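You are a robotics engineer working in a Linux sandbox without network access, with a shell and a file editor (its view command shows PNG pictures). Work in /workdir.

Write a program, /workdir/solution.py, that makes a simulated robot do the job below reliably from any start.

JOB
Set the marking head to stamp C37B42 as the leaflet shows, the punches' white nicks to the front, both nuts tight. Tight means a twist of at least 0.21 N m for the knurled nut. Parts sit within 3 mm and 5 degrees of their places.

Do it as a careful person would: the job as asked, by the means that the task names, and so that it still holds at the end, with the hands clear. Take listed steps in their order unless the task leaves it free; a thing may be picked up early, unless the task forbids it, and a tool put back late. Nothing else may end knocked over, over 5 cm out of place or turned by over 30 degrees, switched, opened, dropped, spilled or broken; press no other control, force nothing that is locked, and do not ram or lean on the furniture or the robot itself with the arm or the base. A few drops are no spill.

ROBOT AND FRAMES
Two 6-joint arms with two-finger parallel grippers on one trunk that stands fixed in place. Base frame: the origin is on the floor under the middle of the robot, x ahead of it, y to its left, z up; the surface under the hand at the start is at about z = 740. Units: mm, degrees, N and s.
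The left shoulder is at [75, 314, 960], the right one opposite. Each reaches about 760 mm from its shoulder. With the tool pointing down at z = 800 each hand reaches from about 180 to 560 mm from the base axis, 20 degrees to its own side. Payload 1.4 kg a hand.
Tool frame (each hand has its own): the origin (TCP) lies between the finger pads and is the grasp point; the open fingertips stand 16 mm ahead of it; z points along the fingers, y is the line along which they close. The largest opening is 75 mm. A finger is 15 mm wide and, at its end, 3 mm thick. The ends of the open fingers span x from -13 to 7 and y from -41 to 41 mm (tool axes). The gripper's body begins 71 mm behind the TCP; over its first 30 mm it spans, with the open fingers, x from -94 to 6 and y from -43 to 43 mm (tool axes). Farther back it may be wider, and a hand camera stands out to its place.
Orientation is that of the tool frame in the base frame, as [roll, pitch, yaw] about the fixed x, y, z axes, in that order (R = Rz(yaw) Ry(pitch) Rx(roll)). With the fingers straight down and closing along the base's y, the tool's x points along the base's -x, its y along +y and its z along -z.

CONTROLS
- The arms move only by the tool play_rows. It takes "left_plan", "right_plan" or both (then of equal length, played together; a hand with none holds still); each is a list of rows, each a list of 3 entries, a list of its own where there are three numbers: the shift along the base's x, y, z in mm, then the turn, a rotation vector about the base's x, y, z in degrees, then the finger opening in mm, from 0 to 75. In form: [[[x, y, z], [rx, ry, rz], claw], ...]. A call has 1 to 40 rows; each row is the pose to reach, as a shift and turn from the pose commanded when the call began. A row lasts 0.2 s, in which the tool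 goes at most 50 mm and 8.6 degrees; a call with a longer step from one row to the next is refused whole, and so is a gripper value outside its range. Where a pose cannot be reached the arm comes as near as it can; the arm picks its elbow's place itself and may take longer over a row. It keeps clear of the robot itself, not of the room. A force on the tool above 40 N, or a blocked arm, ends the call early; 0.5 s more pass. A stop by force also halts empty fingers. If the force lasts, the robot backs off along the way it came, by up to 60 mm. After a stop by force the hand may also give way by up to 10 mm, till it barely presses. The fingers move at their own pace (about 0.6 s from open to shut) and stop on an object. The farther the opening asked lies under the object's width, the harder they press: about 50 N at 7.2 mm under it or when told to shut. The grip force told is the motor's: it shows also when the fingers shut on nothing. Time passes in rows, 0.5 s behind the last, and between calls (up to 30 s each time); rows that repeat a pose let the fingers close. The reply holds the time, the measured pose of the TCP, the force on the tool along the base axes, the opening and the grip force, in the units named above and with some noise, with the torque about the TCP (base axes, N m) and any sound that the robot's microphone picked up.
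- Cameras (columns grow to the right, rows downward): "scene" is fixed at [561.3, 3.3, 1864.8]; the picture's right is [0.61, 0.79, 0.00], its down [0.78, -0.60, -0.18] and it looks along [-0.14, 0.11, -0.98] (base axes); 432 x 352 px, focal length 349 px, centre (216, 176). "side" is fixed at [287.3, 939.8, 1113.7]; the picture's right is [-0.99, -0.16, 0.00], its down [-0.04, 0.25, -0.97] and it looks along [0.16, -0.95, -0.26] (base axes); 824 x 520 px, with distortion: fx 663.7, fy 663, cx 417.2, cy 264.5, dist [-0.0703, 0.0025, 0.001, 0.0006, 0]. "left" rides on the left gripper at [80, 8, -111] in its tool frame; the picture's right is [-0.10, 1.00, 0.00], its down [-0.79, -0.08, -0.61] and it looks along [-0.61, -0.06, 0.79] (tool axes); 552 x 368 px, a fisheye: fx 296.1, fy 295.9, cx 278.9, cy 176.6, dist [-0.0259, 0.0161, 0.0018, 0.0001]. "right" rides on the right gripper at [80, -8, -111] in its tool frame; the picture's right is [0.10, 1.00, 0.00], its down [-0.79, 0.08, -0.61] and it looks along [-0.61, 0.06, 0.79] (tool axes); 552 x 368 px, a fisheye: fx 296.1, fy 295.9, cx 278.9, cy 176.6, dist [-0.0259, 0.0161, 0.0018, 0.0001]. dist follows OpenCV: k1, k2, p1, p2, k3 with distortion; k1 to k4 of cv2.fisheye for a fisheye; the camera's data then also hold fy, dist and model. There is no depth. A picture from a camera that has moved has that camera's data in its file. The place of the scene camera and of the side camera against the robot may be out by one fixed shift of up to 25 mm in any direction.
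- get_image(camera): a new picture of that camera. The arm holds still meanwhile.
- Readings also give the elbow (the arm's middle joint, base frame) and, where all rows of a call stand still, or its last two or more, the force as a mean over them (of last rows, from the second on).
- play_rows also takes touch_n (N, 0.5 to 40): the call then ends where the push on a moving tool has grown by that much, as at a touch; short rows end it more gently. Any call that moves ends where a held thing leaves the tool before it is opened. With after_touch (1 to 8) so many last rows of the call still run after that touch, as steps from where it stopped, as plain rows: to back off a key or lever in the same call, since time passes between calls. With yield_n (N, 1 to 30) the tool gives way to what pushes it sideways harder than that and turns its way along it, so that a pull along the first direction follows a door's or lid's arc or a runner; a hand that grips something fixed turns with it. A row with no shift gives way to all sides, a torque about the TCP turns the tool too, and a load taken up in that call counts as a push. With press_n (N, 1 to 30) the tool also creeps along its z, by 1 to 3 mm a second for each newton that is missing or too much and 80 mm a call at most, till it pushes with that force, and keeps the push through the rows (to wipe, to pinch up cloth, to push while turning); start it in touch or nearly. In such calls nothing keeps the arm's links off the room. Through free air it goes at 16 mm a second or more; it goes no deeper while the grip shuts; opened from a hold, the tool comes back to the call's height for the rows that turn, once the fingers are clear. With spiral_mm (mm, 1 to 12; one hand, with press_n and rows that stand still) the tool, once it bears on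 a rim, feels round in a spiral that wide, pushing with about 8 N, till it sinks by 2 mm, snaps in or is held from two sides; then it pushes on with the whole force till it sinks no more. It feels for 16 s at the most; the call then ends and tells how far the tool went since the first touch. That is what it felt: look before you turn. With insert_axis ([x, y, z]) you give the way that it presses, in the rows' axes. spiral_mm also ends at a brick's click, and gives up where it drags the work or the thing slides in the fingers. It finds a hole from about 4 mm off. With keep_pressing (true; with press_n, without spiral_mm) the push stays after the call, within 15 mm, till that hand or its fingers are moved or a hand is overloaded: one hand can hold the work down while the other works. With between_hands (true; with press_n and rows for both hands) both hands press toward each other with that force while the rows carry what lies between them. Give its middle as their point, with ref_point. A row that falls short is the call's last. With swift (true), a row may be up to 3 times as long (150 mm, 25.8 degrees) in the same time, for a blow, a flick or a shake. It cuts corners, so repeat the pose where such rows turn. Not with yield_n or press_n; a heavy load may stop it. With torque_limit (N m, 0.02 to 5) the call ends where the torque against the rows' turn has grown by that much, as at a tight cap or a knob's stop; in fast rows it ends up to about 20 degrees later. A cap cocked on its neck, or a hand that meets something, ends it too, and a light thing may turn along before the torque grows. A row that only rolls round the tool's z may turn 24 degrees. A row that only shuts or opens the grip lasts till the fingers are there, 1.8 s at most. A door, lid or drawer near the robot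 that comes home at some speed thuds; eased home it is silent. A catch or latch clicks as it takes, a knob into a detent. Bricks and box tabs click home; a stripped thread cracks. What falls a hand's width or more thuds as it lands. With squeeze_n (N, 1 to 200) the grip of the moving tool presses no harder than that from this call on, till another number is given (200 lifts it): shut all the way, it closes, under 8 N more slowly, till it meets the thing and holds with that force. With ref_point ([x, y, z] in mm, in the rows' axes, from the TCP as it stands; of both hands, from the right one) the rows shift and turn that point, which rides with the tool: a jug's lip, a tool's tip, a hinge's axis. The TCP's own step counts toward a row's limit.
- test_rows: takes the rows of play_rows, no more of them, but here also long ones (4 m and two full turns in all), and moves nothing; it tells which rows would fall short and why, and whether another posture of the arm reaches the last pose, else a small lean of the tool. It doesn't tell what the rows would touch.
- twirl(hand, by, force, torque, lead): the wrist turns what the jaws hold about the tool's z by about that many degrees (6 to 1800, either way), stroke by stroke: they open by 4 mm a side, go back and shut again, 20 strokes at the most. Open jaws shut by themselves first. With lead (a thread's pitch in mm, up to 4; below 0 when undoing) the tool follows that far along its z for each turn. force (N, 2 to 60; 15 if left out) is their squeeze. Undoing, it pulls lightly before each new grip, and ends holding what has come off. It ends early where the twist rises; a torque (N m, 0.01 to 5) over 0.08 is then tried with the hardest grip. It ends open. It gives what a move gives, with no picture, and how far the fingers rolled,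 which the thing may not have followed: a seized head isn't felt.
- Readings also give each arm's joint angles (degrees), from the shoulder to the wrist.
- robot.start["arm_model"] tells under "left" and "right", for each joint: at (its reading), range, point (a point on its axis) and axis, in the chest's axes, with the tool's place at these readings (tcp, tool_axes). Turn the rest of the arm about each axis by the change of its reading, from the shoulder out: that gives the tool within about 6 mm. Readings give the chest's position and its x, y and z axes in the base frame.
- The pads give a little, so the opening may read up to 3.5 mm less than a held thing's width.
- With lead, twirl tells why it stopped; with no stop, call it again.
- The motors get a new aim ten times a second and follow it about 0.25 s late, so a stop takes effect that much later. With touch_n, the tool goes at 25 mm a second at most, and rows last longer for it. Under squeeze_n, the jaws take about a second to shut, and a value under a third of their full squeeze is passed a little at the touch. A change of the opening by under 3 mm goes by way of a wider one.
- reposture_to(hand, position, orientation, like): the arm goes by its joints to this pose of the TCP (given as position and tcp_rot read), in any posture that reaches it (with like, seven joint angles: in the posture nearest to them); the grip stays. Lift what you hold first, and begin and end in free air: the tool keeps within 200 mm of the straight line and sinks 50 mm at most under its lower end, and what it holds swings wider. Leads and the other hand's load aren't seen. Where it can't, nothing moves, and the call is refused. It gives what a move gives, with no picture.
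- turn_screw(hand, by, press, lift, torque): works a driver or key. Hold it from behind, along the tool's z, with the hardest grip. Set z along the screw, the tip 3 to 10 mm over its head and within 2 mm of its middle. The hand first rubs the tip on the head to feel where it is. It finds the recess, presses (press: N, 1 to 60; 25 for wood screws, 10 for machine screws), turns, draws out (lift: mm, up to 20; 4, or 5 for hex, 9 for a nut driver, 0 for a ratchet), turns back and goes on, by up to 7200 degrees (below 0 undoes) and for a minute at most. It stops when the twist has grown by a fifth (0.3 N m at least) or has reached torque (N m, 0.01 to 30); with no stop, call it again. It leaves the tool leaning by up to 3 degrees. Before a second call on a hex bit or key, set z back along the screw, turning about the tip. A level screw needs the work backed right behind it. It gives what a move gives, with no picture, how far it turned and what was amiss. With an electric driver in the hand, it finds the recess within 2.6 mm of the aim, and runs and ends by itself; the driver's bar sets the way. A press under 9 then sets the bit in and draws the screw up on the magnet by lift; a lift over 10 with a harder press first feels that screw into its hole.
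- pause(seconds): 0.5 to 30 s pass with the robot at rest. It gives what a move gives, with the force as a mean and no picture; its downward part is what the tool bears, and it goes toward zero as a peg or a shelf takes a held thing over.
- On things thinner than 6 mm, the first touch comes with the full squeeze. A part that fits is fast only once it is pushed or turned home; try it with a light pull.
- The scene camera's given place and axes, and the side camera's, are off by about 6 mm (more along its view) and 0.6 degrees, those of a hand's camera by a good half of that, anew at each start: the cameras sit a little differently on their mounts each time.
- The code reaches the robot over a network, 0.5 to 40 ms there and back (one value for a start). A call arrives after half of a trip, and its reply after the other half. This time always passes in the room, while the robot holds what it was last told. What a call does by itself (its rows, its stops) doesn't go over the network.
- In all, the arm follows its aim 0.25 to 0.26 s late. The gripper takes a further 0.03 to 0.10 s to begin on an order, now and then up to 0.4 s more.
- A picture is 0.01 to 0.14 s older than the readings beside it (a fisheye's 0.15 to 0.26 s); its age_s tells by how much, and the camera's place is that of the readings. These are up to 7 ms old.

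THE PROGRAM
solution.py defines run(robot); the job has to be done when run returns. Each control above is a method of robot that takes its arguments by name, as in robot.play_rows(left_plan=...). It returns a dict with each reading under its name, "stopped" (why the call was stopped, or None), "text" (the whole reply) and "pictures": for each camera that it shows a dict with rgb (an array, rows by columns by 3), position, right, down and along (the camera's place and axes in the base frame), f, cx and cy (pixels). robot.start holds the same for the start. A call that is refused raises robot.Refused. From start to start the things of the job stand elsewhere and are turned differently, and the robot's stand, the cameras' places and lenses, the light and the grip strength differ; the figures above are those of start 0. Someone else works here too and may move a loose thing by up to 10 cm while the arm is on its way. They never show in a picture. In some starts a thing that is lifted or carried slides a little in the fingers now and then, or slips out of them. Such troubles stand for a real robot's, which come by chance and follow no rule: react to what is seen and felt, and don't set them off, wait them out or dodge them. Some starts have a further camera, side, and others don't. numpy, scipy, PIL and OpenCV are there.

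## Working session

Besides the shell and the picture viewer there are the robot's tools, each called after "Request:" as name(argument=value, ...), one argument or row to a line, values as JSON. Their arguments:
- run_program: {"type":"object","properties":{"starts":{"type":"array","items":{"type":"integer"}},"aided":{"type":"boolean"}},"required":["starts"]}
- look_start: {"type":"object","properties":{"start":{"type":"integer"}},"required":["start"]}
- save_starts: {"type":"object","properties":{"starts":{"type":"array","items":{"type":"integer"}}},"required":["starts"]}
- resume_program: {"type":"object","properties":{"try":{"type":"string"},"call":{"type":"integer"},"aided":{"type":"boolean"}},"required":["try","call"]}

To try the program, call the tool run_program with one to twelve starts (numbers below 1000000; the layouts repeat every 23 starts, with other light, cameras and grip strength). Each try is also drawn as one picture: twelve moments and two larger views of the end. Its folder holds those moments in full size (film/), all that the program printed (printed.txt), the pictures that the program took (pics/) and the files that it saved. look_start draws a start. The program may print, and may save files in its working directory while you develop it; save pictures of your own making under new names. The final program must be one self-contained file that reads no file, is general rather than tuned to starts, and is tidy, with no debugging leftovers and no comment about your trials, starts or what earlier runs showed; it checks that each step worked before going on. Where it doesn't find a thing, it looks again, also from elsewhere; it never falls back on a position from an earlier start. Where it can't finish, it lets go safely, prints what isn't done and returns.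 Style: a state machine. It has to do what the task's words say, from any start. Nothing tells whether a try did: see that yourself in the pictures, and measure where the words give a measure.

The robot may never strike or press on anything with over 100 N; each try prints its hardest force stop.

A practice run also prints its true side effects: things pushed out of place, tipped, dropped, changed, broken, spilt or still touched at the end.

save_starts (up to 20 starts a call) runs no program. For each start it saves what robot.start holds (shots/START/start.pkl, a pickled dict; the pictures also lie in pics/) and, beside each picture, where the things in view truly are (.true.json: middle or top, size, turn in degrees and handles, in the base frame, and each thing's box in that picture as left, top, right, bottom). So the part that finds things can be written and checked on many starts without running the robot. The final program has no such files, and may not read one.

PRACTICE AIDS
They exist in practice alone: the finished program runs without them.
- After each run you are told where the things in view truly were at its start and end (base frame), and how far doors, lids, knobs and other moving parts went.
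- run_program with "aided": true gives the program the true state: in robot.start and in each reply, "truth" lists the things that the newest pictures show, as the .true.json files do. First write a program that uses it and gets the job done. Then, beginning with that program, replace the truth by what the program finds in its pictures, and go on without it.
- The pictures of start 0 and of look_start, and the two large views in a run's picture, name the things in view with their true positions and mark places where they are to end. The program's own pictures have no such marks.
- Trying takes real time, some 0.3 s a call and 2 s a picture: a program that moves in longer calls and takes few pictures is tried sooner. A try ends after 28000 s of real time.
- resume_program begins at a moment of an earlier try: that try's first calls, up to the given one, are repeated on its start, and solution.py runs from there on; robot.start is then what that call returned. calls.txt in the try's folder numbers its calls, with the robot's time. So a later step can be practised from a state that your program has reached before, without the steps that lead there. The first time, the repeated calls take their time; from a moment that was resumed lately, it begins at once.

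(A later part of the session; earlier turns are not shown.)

```bash
cd /workdir && cat src/d_arm.py
```

```text
# ---------------------------------------------------------------- the hands

WIDE_OPEN = 75.0
LENS = np.array([80, 0, -111.0])
FINGER_HEEL = np.array([6, 0, 16.5])  # the fingertip's corner on the camera's side
# The fingers' outlines as the hand camera sees them, from the root over the tip; y counts from the pad.
FINGER_OUTLINES = np.array([
    [[3.1, 25.5, -63.4], [5.6, 23.7, -49.5], [5.9, 7.7, -11.4], [5.6, 2.9, 16.3],
     [4.4, 0.3, 17.2], [-8.8, -0.2, 13.3], [-55.3, 2.4, -39.8]],
    [[5.6, 25.4, -58.9], [5.9, 25.1, -53.3], [5.8, 7.6, -11.3], [5.5, 2.8, 16.5],
     [4.4, 0.2, 17.0], [-7.9, -0.3, 14.5], [-54.9, 2.2, -40.1]]])


def finger_outlines(hand, gap):
    for outline, s in zip(FINGER_OUTLINES, (SIDE[hand], -SIDE[hand])):
        yield s, (outline + gap / 2 * EY) * [1, s, 1]


def finger_edges(hand, gap):
    side = SIDE[hand]
    parts = [line((7.8, side * (gap / 2 - 31), -64.3), (7.8, side * (gap / 2 - 14), -64.3), 10, -EZ, DARK)]
    for s, corners in finger_outlines(hand, gap):
        inward = (-s * EY, -s * EY, -s * EY, -EZ, s * EY, s * EY)
        parts += [line(*piece, DARK) for piece in zip(corners, corners[1:], (3, 14, 12, 2, 4, 16), inward)]
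    return joined(parts)


def hand_points(gap):
    """Points on the fingers, the gripper's body, the wrist and the camera, in the tool's frame."""
    points = []
    for z in (16.5, 13, 9, 4, -2, -10, -20, -30, -40, -50, -60, -70):
        front = np.interp(z, (-60, -42, 16.5), (-94, -57, -8))
        thick = np.interp(z, (-50, -11.4, 16.5), (25, 7.7, 3))
        across = np.array([-gap / 2 - thick, -gap / 2, gap / 2, gap / 2 + thick])
        points.append(lattice(np.linspace(front, 6, 5), across, [z]))
    points.append(lattice(np.linspace(-94, 6, 6), span(43, 21.5), [-72, -100]))
    points.append(lattice([-100, -44, -8], [-40, 0, 40], [-140, -190]))
    points.append(lattice(np.linspace(0, 70, 8), [-12, 0, 12], [-112]))
    points.append(apply(shift(88, 0, -120) @ turn(1, -37), lattice(span(13, 13), span(26, 8.7), span(13, 13))))
    return np.vstack(points)


def grasp(heel, lean):
    """The tool's pose in a part's frame: leaning back about the closing line, its lowest point as high as heel."""
    behind, above = -7.5 * np.cos(np.radians(1.5 * lean)), np.maximum(-12 * np.sin(np.radians(lean)), 0)
    return shift(heel) @ turn(2, 90) @ shift(behind, 0, above) @ turn(1, -lean) @ TOOL_DOWN @ shift(-FINGER_HEEL)


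def clearance(tools, points, solids, scale=1.0):
    """For each tool pose, the least distance of its points from the bench and the solids, each in its scale."""
    placed = apply(tools, points)
    least = ((placed[..., 2] - TABLE) / scale).min(-1)
    middles = apply(tools, np.array([[0, 0, -80.0]]))
    for solid in solids:
        if solid.distance(middles).min() < 260:
            least = np.minimum(least, (solid.distance(placed) / scale).min(-1))
    return least


# ----------------------------------------------------------------- the arms

STIFFNESS = np.radians([80, 80, 80, 10, 10, 10])  # N m per degree between command and reading
FLEX = np.array([0.09, 0.05, 0.09, 0.4, 0.4, 0.4])  # degrees per N m between reading and link
STICTION = np.array([0.3, 0.8, -0.6, 0.45, 0.5, 0.4])  # degrees of command that friction swallows
LINK_MASSES = ((1, 1.2, (0, 0, 130)), (2, 0.85, (120, 0, 50)), (3, 0.45, (50, 0, -55)),
               (4, 0.35, (0, 0, 0)), (6, 0.7, (-40, 0, -95)))
SETTLING = (2.2, 1.8, 1.4, 1.1, 0.8, 0.5, 0.0)


class Trouble(Exception):
    """A step went wrong."""


class Arm:
    """One soft arm. Its commands carry a small tremor that keeps the joints from sticking."""

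    def __init__(self, robot, hand):
        self.robot, self.hand = robot, hand
        self.offsets = np.zeros(6)  # link angles less readings, found with the camera
        self.lead = np.zeros(6)  # commands less readings at rest
        self.mount = None  # the camera in the tool's frame
        self.held, self.grip = None, None  # the held thing, and its pose in the tool's frame
        self.weight, self.weight_at = 0.0, np.zeros(3)
        self.opening = WIDE_OPEN
        self.read(robot.start)
        self.command, self.command_known = self.reading, False
        self.aim, self.effort = self.q, np.zeros(6)

    def read(self, reply):
        """Takes the readings; the tool's pose refines the coarser joint angles."""
        hand = self.hand
        self.gap = reply[f'{hand}_finger_gap']
        self.reading = shift(reply[f'{hand}_position'])
        self.reading[:3, :3] = Rotation.from_euler('xyz', reply[f'{hand}_tcp_rot'], degrees=True).as_matrix()
        q = np.delete(reply[f'{hand}_joint angles'], 2)
        tool, (points, axes) = forward(hand, q), joint_axes(hand, q)
        slopes = np.hstack([0.4 * np.radians(np.cross(axes, place_of(tool) - points)), axes, np.eye(6)]).T
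        misfit = np.r_[between(tool, self.reading) * [0.4, 0.4, 0.4, 1, 1, 1], np.zeros(6)]
        self.q = q + np.linalg.lstsq(slopes, misfit, rcond=None)[0]

    def torques(self, q, force, at):
        """Joint torques of a force at a point given in the tool's frame."""
        points, axes = joint_axes(self.hand, q)
        levers = np.cross(axes, apply(forward(self.hand, q), np.array([at], float)) - points) / 1000
        return (levers * np.asarray(force)[..., None, :]).sum(-1)

    def bending(self, q):
        """How far the links stand from the readings."""
        frames, (points, axes) = links(self.hand, q), joint_axes(self.hand, q)
        torque = self.torques(q, -self.weight * EZ, self.weight_at)
        for link, mass, centre in LINK_MASSES:
            levers = np.cross(axes, apply(frames[link], np.array([centre], float)) - points) / 1000
            torque[..., :link + 1] -= 9.81 * mass * levers[..., :link + 1, 2]
        return self.offsets + FLEX * torque

    def tool_at(self, q):
        return forward(self.hand, q + self.bending(q))

    def tool(self):
        return self.tool_at(self.q)

    def part(self):
        return self.tool() @ self.grip

    def joints_for(self, tools):
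        q = solve_joints(self.hand, tools)[0]
        return q - self.bending(q - self.offsets)

    def room(self, tools):
        """Degrees left to the nearest joint limit or to a straight elbow."""
        q, spare = solve_joints(self.hand, tools)
        q = q - self.offsets
        return np.minimum(np.minimum(q - JOINT_LOW, JOINT_HIGH - q).min(-1), (q[..., 2] - 19) / 2.5 + np.minimum(spare, 0))

    def take_command(self):
        """Makes the commanded pose known, by naming it outright. Needs free air."""
        if not self.command_known:
            pose = forward(self.hand, self.aim + self.lead + self.effort)
            angles = Rotation.from_matrix(pose[:3, :3]).as_euler('xyz', degrees=True)
            self.read(self.robot.reposture_to(hand=self.hand, position=place_of(pose).tolist(), orientation=angles.tolist(),
                                              like=np.insert(self.q, 2, 0).tolist()))
            self.command, self.command_known = pose, True

    def play(self, path, tremor=0.0, torque=0.0, opening=None):
        """Follows joint angles, a row each, bearing the load and exerting the joint torques."""
        path = np.asarray(path)
        efforts = (self.torques(path, self.weight * EZ, self.weight_at) + torque) / STIFFNESS
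        swing = (np.asarray(tremor) * (-1.0) ** np.arange(len(path), 0, -1))[:, None] * STICTION
        poses = forward(self.hand, np.clip(path + self.lead + efforts - swing, JOINT_LOW + 1, JOINT_HIGH - 1))
        openings = np.broadcast_to(self.opening if opening is None else opening, len(path))
        self.aim, self.effort, self.opening = path[-1], efforts[-1], float(openings[-1])
        for first in range(0, len(poses), 40):
            piece = poses[first:first + 40]
            rows = [[step[:3].tolist(), step[3:].tolist(), float(gap)]
                    for step, gap in zip(between(self.command, piece), openings[first:])]
            reply = self.robot.play_rows(**{f'{self.hand}_plan': rows})
            self.read(reply)
            self.command = piece[-1]
            if reply['stopped'] or 'out of reach' in reply['text']:
                self.command, self.command_known = self.reading, False
                self.aim, self.effort = self.q, np.zeros(6)
                raise Trouble(f"the {self.hand} arm stopped: {reply['stopped'] or 'out of reach'}")

    def line_to(self, tool, step):
        """Joint angles along the straight way from the present aim to a tool pose."""
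        if self.room(tool) < 1.5:
            raise Trouble(f'the {self.hand} arm cannot reach')
        start = self.tool_at(self.aim)
        way = between(start, tool)
        count = int(max(norm(way[:3]) / step, norm(way[3:]) / min(step, 5.0)) + 1)
        return self.joints_for(nudged(start, np.arange(1, count + 1)[:, None] / count * way))

    def glide(self, tool, step=6.0, tremor=1.0):
        """Goes straight to a tool pose and comes to rest there."""
        path = self.line_to(tool, step)
        self.play(np.vstack([path] + [path[-1]] * 4), tremor * np.r_[np.ones(len(path)), 1.2, 0.9, 0.6, 0])

    def miss(self):
        """The way from the aim to the tool's place."""
        return place_of(self.tool()) - place_of(self.tool_at(self.aim))

    def twist(self):
        """The torque against a clockwise turn about the vertical, from how far the soft wrist lags."""
        lag = between(self.tool_at(self.aim + self.lead), self.tool())[5]
        return max(STIFFNESS[5] * (lag - 1.4 * STICTION[5]), 0.0)

    def settle(self, tool, across=1.2, upward=3.0, tries=3):
        """Goes straight to a tool pose in free air, and tries again till the tool is that near to it."""
        for _ in range(tries):
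            path = self.line_to(tool, 8.0)[:-1]
            self.play(np.vstack([path] + [self.joints_for(tool)] * len(SETTLING)), np.r_[np.ones(len(path)), SETTLING])
            self.lead = 0.9 * self.lead + 0.25 * np.clip(self.aim - self.q, -1, 1)
            if norm(self.miss()[:2]) < across and abs(self.miss()[2]) < upward:
                return

    def press(self, tools, force, at):
        """Goes to the first of the tool poses and follows them, bearing down on a point of the tool's frame."""
        way_in, poses = self.line_to(tools[0], 2.0), self.joints_for(tools)
        path = np.vstack([way_in, poses] + [poses[-1]] * 3)
        share = np.clip((np.arange(len(path)) - len(way_in) + 1) / 4, 0, 1)[:, None]
        self.play(path, np.r_[np.full(len(path) - 3, 1.2), 0.9, 0.6, 0], share * self.torques(path, -force * EZ, at))

    def set_fingers(self, opening):
        self.play([self.aim] * 3, opening=opening)

    def hold(self, thing, grip=None, weight=0.0, middle=None):
        """Notes what the hand now holds, or with None that it is empty."""
        self.held, self.weight, self.lead = thing, weight, np.zeros(6)
        if thing:
            self.grip, self.weight_at = grip, middle

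    def carry(self, path, opening=None):
        """Follows joint waypoints, starting and stopping gently."""
        fine = np.vstack([np.linspace(a, b, 20) for a, b in zip(path, path[1:])])
        tools = forward(self.hand, fine)
        steps = between(tools[:-1], tools[1:])
        rows = np.r_[0, np.cumsum(np.maximum(norm(steps[:, :3]) / 36, norm(steps[:, 3:]) / 7.5) + 1e-6)]
        share = np.linspace(0, 1, int(1.35 * rows[-1]) + 3)[1:]
        eased = rows[-1] * (share - 0.05 * np.sin(2 * np.pi * share))
        self.play(np.transpose([np.interp(eased, rows, angles) for angles in fine.T]), opening=opening)

    def picture(self):
        """The hand camera's view, without the gripper. Pictures come late, so the arm rests first."""
        self.read(self.robot.pause(seconds=0.5))
        view = View(self.robot.get_image(camera=self.hand)['pictures'][self.hand])
        if self.mount is None:
            self.find_mount(view)
        view.pose = self.mount
        covered = np.zeros_like(view.free)
        shapes = [np.vstack([corners, [[-94, corners[-1, 1], -62], [6, corners[-1, 1], -66]]])
                  for _, corners in finger_outlines(self.hand, self.gap)]
        for shape in shapes + [lattice([-94, 8], span(60, 15), [-62, -140])]:
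            cv2.fillConvexPoly(covered, cv2.convexHull(np.int32(view.project(shape) + 0.5)), 255)
        view.free[cv2.dilate(covered, np.ones((7, 7))) > 0] = 0
        view.pose = self.tool() @ self.mount
        return view

    def find_mount(self, view):
        """Finds how the camera sits on the hand, from the open fingers' outline."""
        view.pose = inverse(self.reading) @ view.pose
        lens = shift(place_of(view.pose))
        edges = finger_edges(self.hand, self.gap).moved(inverse(lens))
        fit = view.search(lambda eye: edges, lens, lattice(span(12, 1.5), span(9, 1.5), span(12, 3), [0], [0], [0]),
                          (4, 4, 4, 0.15, 0.15, 0.15))
        if not fit.good(0.7):
            raise Trouble(f'the {self.hand} camera does not show its fingers')
        self.mount = lens @ inverse(fit.pose) @ view.pose
```

```bash
cd /workdir && cat src/e_cell.py
```

```text
# -------------------------------------------------------------- the work cell

RAISING = np.array([0, -1, 0.35, 0, 0, 0])  # joint motion that lifts the hand
PARKED = np.array([-21.0, -12, 108, 84, 90, -21])
ROBOT_BASE = Solid(np.eye(4), 180, 450, 600, 860)
# How far a fit may stray from what is expected: three shifts and three turns.
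LOOSE = (6, 6, 6, 2, 2, 2)
CLOSE = (2.5, 2.5, 2, 0.4, 0.4, 0.5)
LEVEL = (6, 6, 3, 0.7, 0.7, 3)
FALLEN = (5, 5, 5, 8, 8, 8)
SEATED = (0.3, 0.3, 3, 1, 1, 1)
GRIPPED = (1, 1, 1, 1.5, 1.5, 1.5)
FIRM = (0.15, 0.15, 0.15, 0.2, 0.2, 0.2)


class Thing:
    def __init__(self, kind, pose, on=None):
        self.kind, self.pose, self.name = kind, pose, kind
        self.on = on  # the thing that it moves with: the block, the head, the rest's plate
        self.seen = False  # by a hand camera, where it lies now
        self.fallen = False  # it may lie in any attitude
        self.seat = None  # its pose in the head's frame, once it is fitted
        self.home = False  # seen to be down on its seat

    def solids(self):
        return solids_of(self.kind, self.pose)

    def middle(self):
        return middle_of(self.kind, self.pose)

    def distance(self, other):
        return min(solid.distance(other.middle()) for solid in self.solids()[:3])


class Cell:
    """The two arms, and what is known of the things on the bench."""

    def __init__(self, robot):
        self.robot = robot
        self.arms = [Arm(robot, hand) for hand in SIDE]
        self.things = []
        self.head = self.last_handled = None
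        self.sightings = []
        self.scene_shift = np.zeros(3)  # what the overhead camera's given place is out by

    def all(self, kind):
        return [thing for thing in self.things if thing.kind == kind]

    def add(self, kind, pose):
        """Notes a thing, with what goes with it."""
        thing = Thing(kind, pose)
        self.things.append(thing)
        if kind == 'block':
            self.things += [Thing('punch', pose @ place, on=thing) for place in BLOCK_PLACES]
        if kind == 'plate':
            self.things.append(Thing('rest', pose @ shift(0, 0, -REST_HEIGHT), on=thing))
        return thing

    def solids(self, *but):
        but += tuple(arm.held for arm in self.arms)
        return [ROBOT_BASE] + [solid for thing in self.things if thing not in but for solid in thing.solids()]

    def lift_off(self, part):
        part.on, part.seen = None, False
        for thing in self.things:
            if thing.on is part:
                thing.on = None

    def free_place(self, part, y):
        """A pose on the bench near the robot, about that far to its left, clear of other things."""
        places = lattice(np.arange(330, 430, 10), y + span(200, 10), [TABLE + 10])
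        free = np.min([solid.distance(places) for solid in self.solids(part)], axis=0)
        wanted = 130 if part.kind == 'plate' else 80
        best = places[(3 * np.minimum(free, wanted) - norm(places[:, :2] - [360, y])).argmax()]
        return shift(*best[:2], self.head.pose[2, 3])

    # ---- moving about

    def ease(self, arm, tools, gap, rise, solids):
        """How well an arm can work at tool poses and rise from them: 1 at best, below 0 not at all."""
        ease = np.minimum((np.minimum(arm.room(tools), arm.room(shift(0, 0, rise) @ tools) + 1) - 4) / 12, 1)
        points = hand_points(gap)
        scale = 1 + 0.015 * np.maximum(norm((points - FINGER_HEEL) * [1, 0, 1]) - 15, 0)
        for height in (0, rise / 2):
            chosen = ease > 0
            if chosen.any():
                free = clearance(shift(0, 0, height) @ tools[chosen], points, solids, scale)
                ease[chosen] = np.minimum(ease[chosen], (free - 1) / 2.5)
        return ease

    def in_sight(self, arm, tools, part):
        """Whether the hand's camera has a free view of a part from the tool pose(s)."""
        eyes = place_of(tools @ arm.mount)
        marks = apply(part.pose, corners_of(part.kind))
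        marks = marks[marks[:, 2] >= part.middle()[2]]
        near = [solid for solid in self.solids(part) if solid.distance(part.middle()) < 200]
        hidden = [np.any([solid.hides(mark, eyes.reshape(-1, 3)) for solid in near + [ROBOT_BASE]], axis=0)
                  for mark in marks]
        return np.mean(hidden, axis=0).reshape(eyes.shape[:-1]) < (0.2 if part.kind in ('sleeve', 'nut') else 0.6)

    def body(self, arm, gap):
        """Points on the hand and on what it holds."""
        points = [hand_points(gap)]
        if arm.held:
            for solid in solids_of(arm.held.kind, arm.grip):
                points.append(apply(solid.pose, lattice(*(np.linspace(-h, h, int(h / 5) + 2) for h in solid.half))))
        return np.vstack(points)

    def route(self, arm, goal, opening):
        """Joint waypoints to the goal, lifted as far as is needed to pass everything."""
        body, solids = np.vstack([self.body(arm, arm.gap), hand_points(opening)]), self.solids()
        ends = arm.tool_at(np.array([arm.aim, goal]))
        at_ends = clearance(ends, body, solids)
        best, least = None, np.inf
        for up, down in sorted(itertools.product((0, 5, 10, 17), repeat=2), key=sum):
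            path = [arm.aim, arm.aim + up * RAISING, goal + down * RAISING, goal]
            tools = arm.tool_at(np.vstack([np.linspace(a, b, int(np.abs(b - a).max() / 2.5) + 2)
                                           for a, b in zip(path, path[1:])]))
            wanted = np.minimum((at_ends - 2 + 0.2 * norm(place_of(tools)[:, None] - place_of(ends))).min(1), 28)
            free = clearance(tools, body, solids)
            lacking = max((wanted - free).max(), 0)
            if lacking + 0.2 * (up + down) < least and free.min() >= min(at_ends.min() - 3, 8):
                best, least = path, lacking + 0.2 * (up + down)
                if lacking < 1:
                    break
        if best is None:
            raise Trouble(f'no free way for the {arm.hand} hand')
        return best

    def travel(self, arm, goal, opening=None):
        """Takes an arm to joint angles; the other arm makes room first."""
        if goal is not PARKED:
            self.park(next(other for other in self.arms if other is not arm))
        if opening is not None and clearance(arm.tool(), hand_points(opening), self.solids()) < 5:
            arm.carry([arm.aim, arm.aim + 4 * RAISING])
        arm.carry(self.route(arm, goal, arm.gap if opening is None else opening), opening)
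        if norm(arm.miss()) > 30:
            raise Trouble(f'the {arm.hand} hand is held back')
        arm.take_command()

    def back_out(self, arm):
        """Frees empty fingers and lifts a hand that is down among the things."""
        if clearance(arm.tool(), self.body(arm, arm.gap), self.solids()) < 15:
            arm.aim = arm.q
            if not arm.held:
                arm.set_fingers(max(arm.opening, min(arm.gap + 6, WIDE_OPEN)))
            above = shift(0, 0, 35) @ arm.tool()
            arm.glide(above if arm.room(above) > 2 else arm.tool_at(arm.q + 5 * RAISING), 4)

    def park(self, arm):
        if np.abs(arm.aim - PARKED).max() > 0.5:
            self.travel(arm, PARKED, None if arm.held else WIDE_OPEN)

    def reach(self, arm, tool, opening=None):
        self.travel(arm, arm.joints_for(tool), opening)
        arm.settle(tool, 4.0, 6.0, tries=2)

    def viewpoints(self, thing, margin=30, arms=None, apart=0):
        """Arms and tool poses that show a thing beyond the fingertips, from sides so many degrees apart."""
        yaw, lean, far = lattice(span(80, 10), np.arange(-10, 56, 5), (190, 220, 260, 320)).T
        aimed = LENS + far[:, None] * unit(np.array([-0.34, 0, 0.94]))
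        tools = shift(thing.middle()) @ turn(2, yaw) @ turn(1, -lean) @ TOOL_DOWN @ shift(-aimed)
        options = []
        for arm in arms or self.arms:
            cost = np.abs(lean) + 0.15 * (np.abs(yaw) + far) + 60 * ~self.in_sight(arm, tools, thing)
            cost -= 0.02 * SIDE[arm.hand] * thing.middle()[1]
            options += [(cost[i], i, arm) for i in np.flatnonzero(arm.room(tools) > 6)]
        body, solids, used = hand_points(WIDE_OPEN), self.solids(), []
        sides = unit(place_of(tools @ shift(LENS)) - thing.middle())
        for _, i, arm in sorted(options, key=lambda option: option[:2]):
            new = all(abs(yaw[i] - yaw[k]) >= 30 and sides[i] @ sides[k] < np.cos(np.radians(apart)) for k in used)
            if new and clearance(tools[i], body, solids) > margin:
                used.append(i)
                yield arm, tools[i]

    def reading_places(self, block):
        """Arms and tool poses that show the fronts of the punches in the block."""
        for x in (0, 40, -40, 20, -20):
            tools = block.pose @ grasp((x, -26, 72), np.arange(20, 50, 2.0))
            for tool, arm in itertools.product(tools, self.arms):
                if arm.room(tool) > 6 and clearance(tool, hand_points(WIDE_OPEN), self.solids()) > 15:
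                    yield arm, tool
                    break

    # ---- finding things

    def overviews(self):
        """Views of the whole bench: from overhead, then from the hands, piece by piece."""
        for arm in self.arms:
            self.park(arm)
        view = View(self.robot.get_image(camera='scene')['pictures']['scene'])
        view.pose = shift(self.scene_shift) @ view.pose
        yield view
        for arm, heading, (upper, elbow, wrist) in itertools.product(self.arms, (35, 0), ((0, 95, 75), (20, 70, 70))):
            self.travel(arm, np.array([heading, upper, elbow, wrist, 90.0, 0]), WIDE_OPEN)
            yield arm.picture()

    def seek(self, name):
        """A loose thing of that name, seen from near by: where it is thought to be, or else anywhere."""
        known = [thing for thing in self.things if thing.name == name and thing.seat is None]
        known.sort(key=lambda thing: (not thing.fallen, thing is not self.last_handled, thing.pose[1, 3]))
        for thing in known:
            if (not thing.fallen and (thing.on or thing).seen) or self.confirm(thing):
                return thing
        thing = known[0] if known else self.add(name, lying(name, 0, 0))
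        self.things = [other for other in self.things if other not in known[1:]]
        mark = thing.on or thing
        last_known = mark.pose
        for view in self.overviews():
            for pose in spot(view, mark.kind, self.solids(mark, *self.riders(mark))):
                self.move(mark, pose)
                if self.confirm(thing):
                    return thing
        self.move(mark, last_known)
        raise Trouble(f'the {name} is not in sight')

    def confirm(self, thing):
        """Looks for a thing around its supposed place, and on the way for its neighbours."""
        if thing.fallen:
            return self.rummage(thing)
        for arm, tool in itertools.islice(self.viewpoints(thing), 2):
            self.reach(arm, tool, WIDE_OPEN)
            view = arm.picture()
            if self.locate(arm, view, thing, 30):
                for other in self.things:
                    loose = other.kind in ('block', 'plate', 'sleeve', 'nut') and not other.on
                    if loose and not (other.seen or other.fallen) and norm(other.middle() - thing.middle()) < 170:
                        self.locate(arm, view, other, 15)
                return True
        return False

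    def riders(self, thing):
        return [other for other in self.things if other.on is thing]

    def move(self, thing, pose):
        for rider in self.riders(thing):
            rider.pose = pose @ inverse(thing.pose) @ rider.pose
        thing.pose = pose

    def locate(self, arm, view, thing, unsure):
        """Finds a loose thing in a hand's view, near where it is thought to be."""
        if thing.on:
            return self.locate(arm, view, thing.on, unsure)
        if thing is self.head:
            return self.sight_head(arm, view)
        model, ring = MODELS[thing.kind], thing.kind in ('sleeve', 'nut')
        others = self.solids(thing, *self.riders(thing))
        heights, yaws = span(4, 4) if thing.kind == 'block' else [0], [0] if ring else span(unsure / 5, 2)
        nudges = lattice(span(unsure, 2.5), span(unsure, 2.5), heights, [0], [0], yaws)
        fit = view.search(model, thing.pose, nudges, LEVEL, others)
        for rider in self.riders(thing):
            others += solids_of(rider.kind, fit.pose @ inverse(thing.pose) @ rider.pose)
        fit = view.fit(model, fit.pose, LEVEL, others)
        thing.seen = fit.good(0.55 if ring or thing.kind == 'punch' else 0.7, 25) and not self.taken(thing, fit.pose)
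        say('locate', thing.name, unsure, fit.share, fit.count, between(thing.pose, fit.pose))  # DEV
        if thing.seen:
            if thing.kind == 'block':
                fit.pose = self.learn(arm, view, fit, False)
            self.move(thing, nudged(thing.pose, between(thing.pose, fit.pose) * [1, 1, 1, 0, 0, 1]))
        return thing.seen

    def taken(self, thing, poses):
        """Whether another thing of that kind is known to be at the pose(s)."""
        twins = [other.middle() for other in self.all(thing.kind) if other is not thing and (other.seen or other.on)]
        return (norm(middle_of(thing.kind, poses)[..., None, :] - np.reshape(twins, (-1, 3))) < 14).any(-1)

    def rummage(self, part):
        """Finds a fallen part in any attitude, from several sides; the head or the block ties the views together."""
        self.lift_off(part)
        anchor = min([self.head] + self.all('block'), key=lambda thing: thing.distance(part))
        views, pose = [], None
        for arm, tool in itertools.islice(self.viewpoints(part, apart=28), 6):
            self.reach(arm, tool, WIDE_OPEN)
            views.append(arm.picture())
            if anchor.distance(part) < 100:
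                self.tie(views[-1], anchor)
            if len(views) >= 3:
                pose, sure = self.make_out(part, views)
                if sure:
                    break
        if 1 < len(views) < 3:
            pose = self.make_out(part, views)[0]
        if pose is not None:
            part.pose, part.seen, part.fallen = squared(part.kind, pose), True, False
            part.on = anchor if anchor.distance(part) < 25 else None
        return part.seen

    def tie(self, view, anchor):
        """Corrects a view's pose, so that the head or the block appears where it is thought to be."""
        model, solids = self.head_model if anchor is self.head else block_model, self.solids(anchor)
        fit = view.search(model, anchor.pose, lattice(span(9, 3), span(9, 3), span(4, 4), [0], [0], [0]), LOOSE, solids)
        if fit.good(0.7, 60):
            view.pose = anchor.pose @ inverse(fit.pose) @ view.pose

    def resting_places(self, part):
        """Nudges from the origin to places around a part on which it might lie: the bench, and the things' tops."""
        places = lattice(span(72, 4), span(72, 4), [0])
        places = places[norm(places) < 74] + np.r_[part.middle()[:2], self.head.pose[2, 3] - 1]
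        levels = [places]
        for solid in self.solids(part):
            height = solid.pose[2, 3] - places[0, 2]
            if height < 100 and 5 < solid.half[0] < 150:
                over = solid.distance(places + height * EZ) < (25 if part.kind == 'plate' else 3)
                levels.append(places[over] + (height + solid.half[2]) * EZ)
        return np.pad(np.vstack(levels), ((0, 0), (0, 3)))

    def make_out(self, part, views):
        """A fallen part's pose as the views show it, or None; and whether that is beyond doubt."""
        model = punch_outline if part.kind == 'punch' else MODELS[part.kind]
        solids = [solid for solid in self.solids(part) if solid.distance(part.middle()) < 200]
        places, guesses = self.resting_places(part), [(np.inf, part.pose)]
        for attitude in attitudes(part.kind):
            poses = nudged(attitude, places)
            poses, central = poses[~self.taken(part, poses)], nudged(attitude, places.mean(0))
            scores = sum(view.likeness(model, central, poses, 3, 40) for view in views)
            for _ in range(2):
                guesses.append((scores.max(), poses[scores.argmax()]))
                scores[norm(place_of(poses) - place_of(guesses[-1][1])) < 10] = -np.inf
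        guesses.sort(key=lambda guess: -guess[0])
        fits = [fit_together(views, model, pose, FALLEN, solids) for _, pose in guesses[:40]]
        fit = max(fits, key=lambda fit: fit.share - self.taken(part, fit.pose))
        say('make_out', part.name, len(views), fit.share, fit.count, fits.index(fit), middle_of(part.kind, fit.pose), lean_of(fit.pose), yaw_of(fit.pose)); [_note(v, model, fit, solids) for v in views[-1:]]  # DEV
        if fit.share < 0.62 or self.taken(part, fit.pose):
            return None, fit.share < 0.5
        pose, lead = way_round(views, fit.pose, solids) if part.kind == 'punch' else (fit.pose, 1)
        return pose, lead > 0.8 and fit.share > 0.7

    # ---- sighting the head, and calibrating

    def meet_head(self, arm):
        """Sights the head from two sides with an arm that is not calibrated yet."""
        sighted = 0
        for _, tool in self.viewpoints(self.head, 40, [arm]):
            self.reach(arm, tool)
            sighted += self.sight_head(arm, arm.picture(), 12 if sighted else 45)
            say('head', sighted, FITS[-1][4:6], six_of(self.head.pose))  # DEV
            if sighted == 2:
                return
        if not sighted:
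            raise Trouble(f'the {arm.hand} camera does not show the head')

    def head_model(self, eye):
        """The head as far as it is set; the fitted plate hides much of it, and stands in for that."""
        edges = head_model(eye, sum(punch.seat is not None for punch in self.all('punch')))
        for plate in self.all('plate'):
            if plate.home:
                cover = plate_model(apply(inverse(plate.seat), eye[None])[0]).moved(plate.seat)
                edges = joined([unhidden(edges, 'plate', eye, plate.seat), cover])
        return edges

    def screens(self, arm, *but):
        """What may hide an edge from an arm's camera."""
        held = solids_of(arm.held.kind, arm.part()) if arm.held and arm.held not in but else []
        return self.solids(*but) + held

    def sight_head(self, arm, view, unsure=6.0):
        """Finds the head in a view and learns from it; False if it is not seen."""
        solids = self.screens(arm, self.head)
        fit = view.fit(self.head_model, self.head.pose, CLOSE, solids) if unsure < 10 else Fit(None)
        if not fit.good(0.8, 40):
            nudges = lattice(span(unsure + 6, 4), span(unsure + 6, 4), span(min(unsure, 12), 6), [0], [0], span(4, 4))
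            found = view.search(self.head_model, self.head.pose, nudges, LOOSE, solids, blur=3, tries=6)
            fit = max(fit, view.fit(self.head_model, found.pose, LOOSE, solids), key=lambda fit: fit.share)
        if not fit.good(0.72 if unsure < 10 else 0.6, 40) or lean_of(fit.pose) > (2.5 if unsure < 10 else 12):
            say('NOHEAD', fit.share, fit.count, lean_of(fit.pose))  # DEV
            return False
        self.move(self.head, self.learn(arm, view, fit, True))
        return True

    def learn(self, arm, view, fit, is_head):
        """Refines the joint offsets with a sighting of a thing on the bench; gives its pose as now reckoned."""
        seen = inverse(view.pose) @ fit.pose
        weight = fit.weight((0.6, 0.6, 0.6, 0.12, 0.12, 0.12) if is_head else (1e5, 1e5, 0.6, 0.15, 0.15, 1e5))
        angles = arm.q + arm.bending(arm.q) - arm.offsets
        self.sightings.append((arm, angles, arm.mount @ seen, np.linalg.cholesky(weight).T))
        self.calibrate()
        view.pose = arm.tool() @ arm.mount
        return view.pose @ seen

    def calibrate(self):
        """Least squares for both arms' joint offsets: the head stands still, and the bench is level."""
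        def misfits(x):
            head = shift(x[12], x[13], TABLE + x[14]) @ turn(2, x[15])
            parts = [x[:12] / np.tile([0.5, 0.8, 0.8, 2.5, 2.5, 2.5], 2), x[14:15] / 4]
            for arm, offsets in zip(self.arms, (x[:6], x[6:12])):
                own = [sighting[1:] for sighting in self.sightings if sighting[0] is arm]
                if own:
                    q, seen, weight = map(np.array, zip(*own))
                    misfit = np.einsum('nij,nj->ni', weight, between(head, forward(arm.hand, q + offsets) @ seen))
                    parts.append((misfit / (1 + (norm(misfit)[:, None] / 6) ** 2) ** 0.25).ravel())
            return np.concatenate(parts)

        x = np.r_[self.arms[0].offsets, self.arms[1].offsets, place_of(self.head.pose)[:2], 0, yaw_of(self.head.pose)]
        x = least_squares(misfits, x, max_nfev=25, ftol=1e-4).x
        self.arms[0].offsets, self.arms[1].offsets = x[:6], x[6:12]
```

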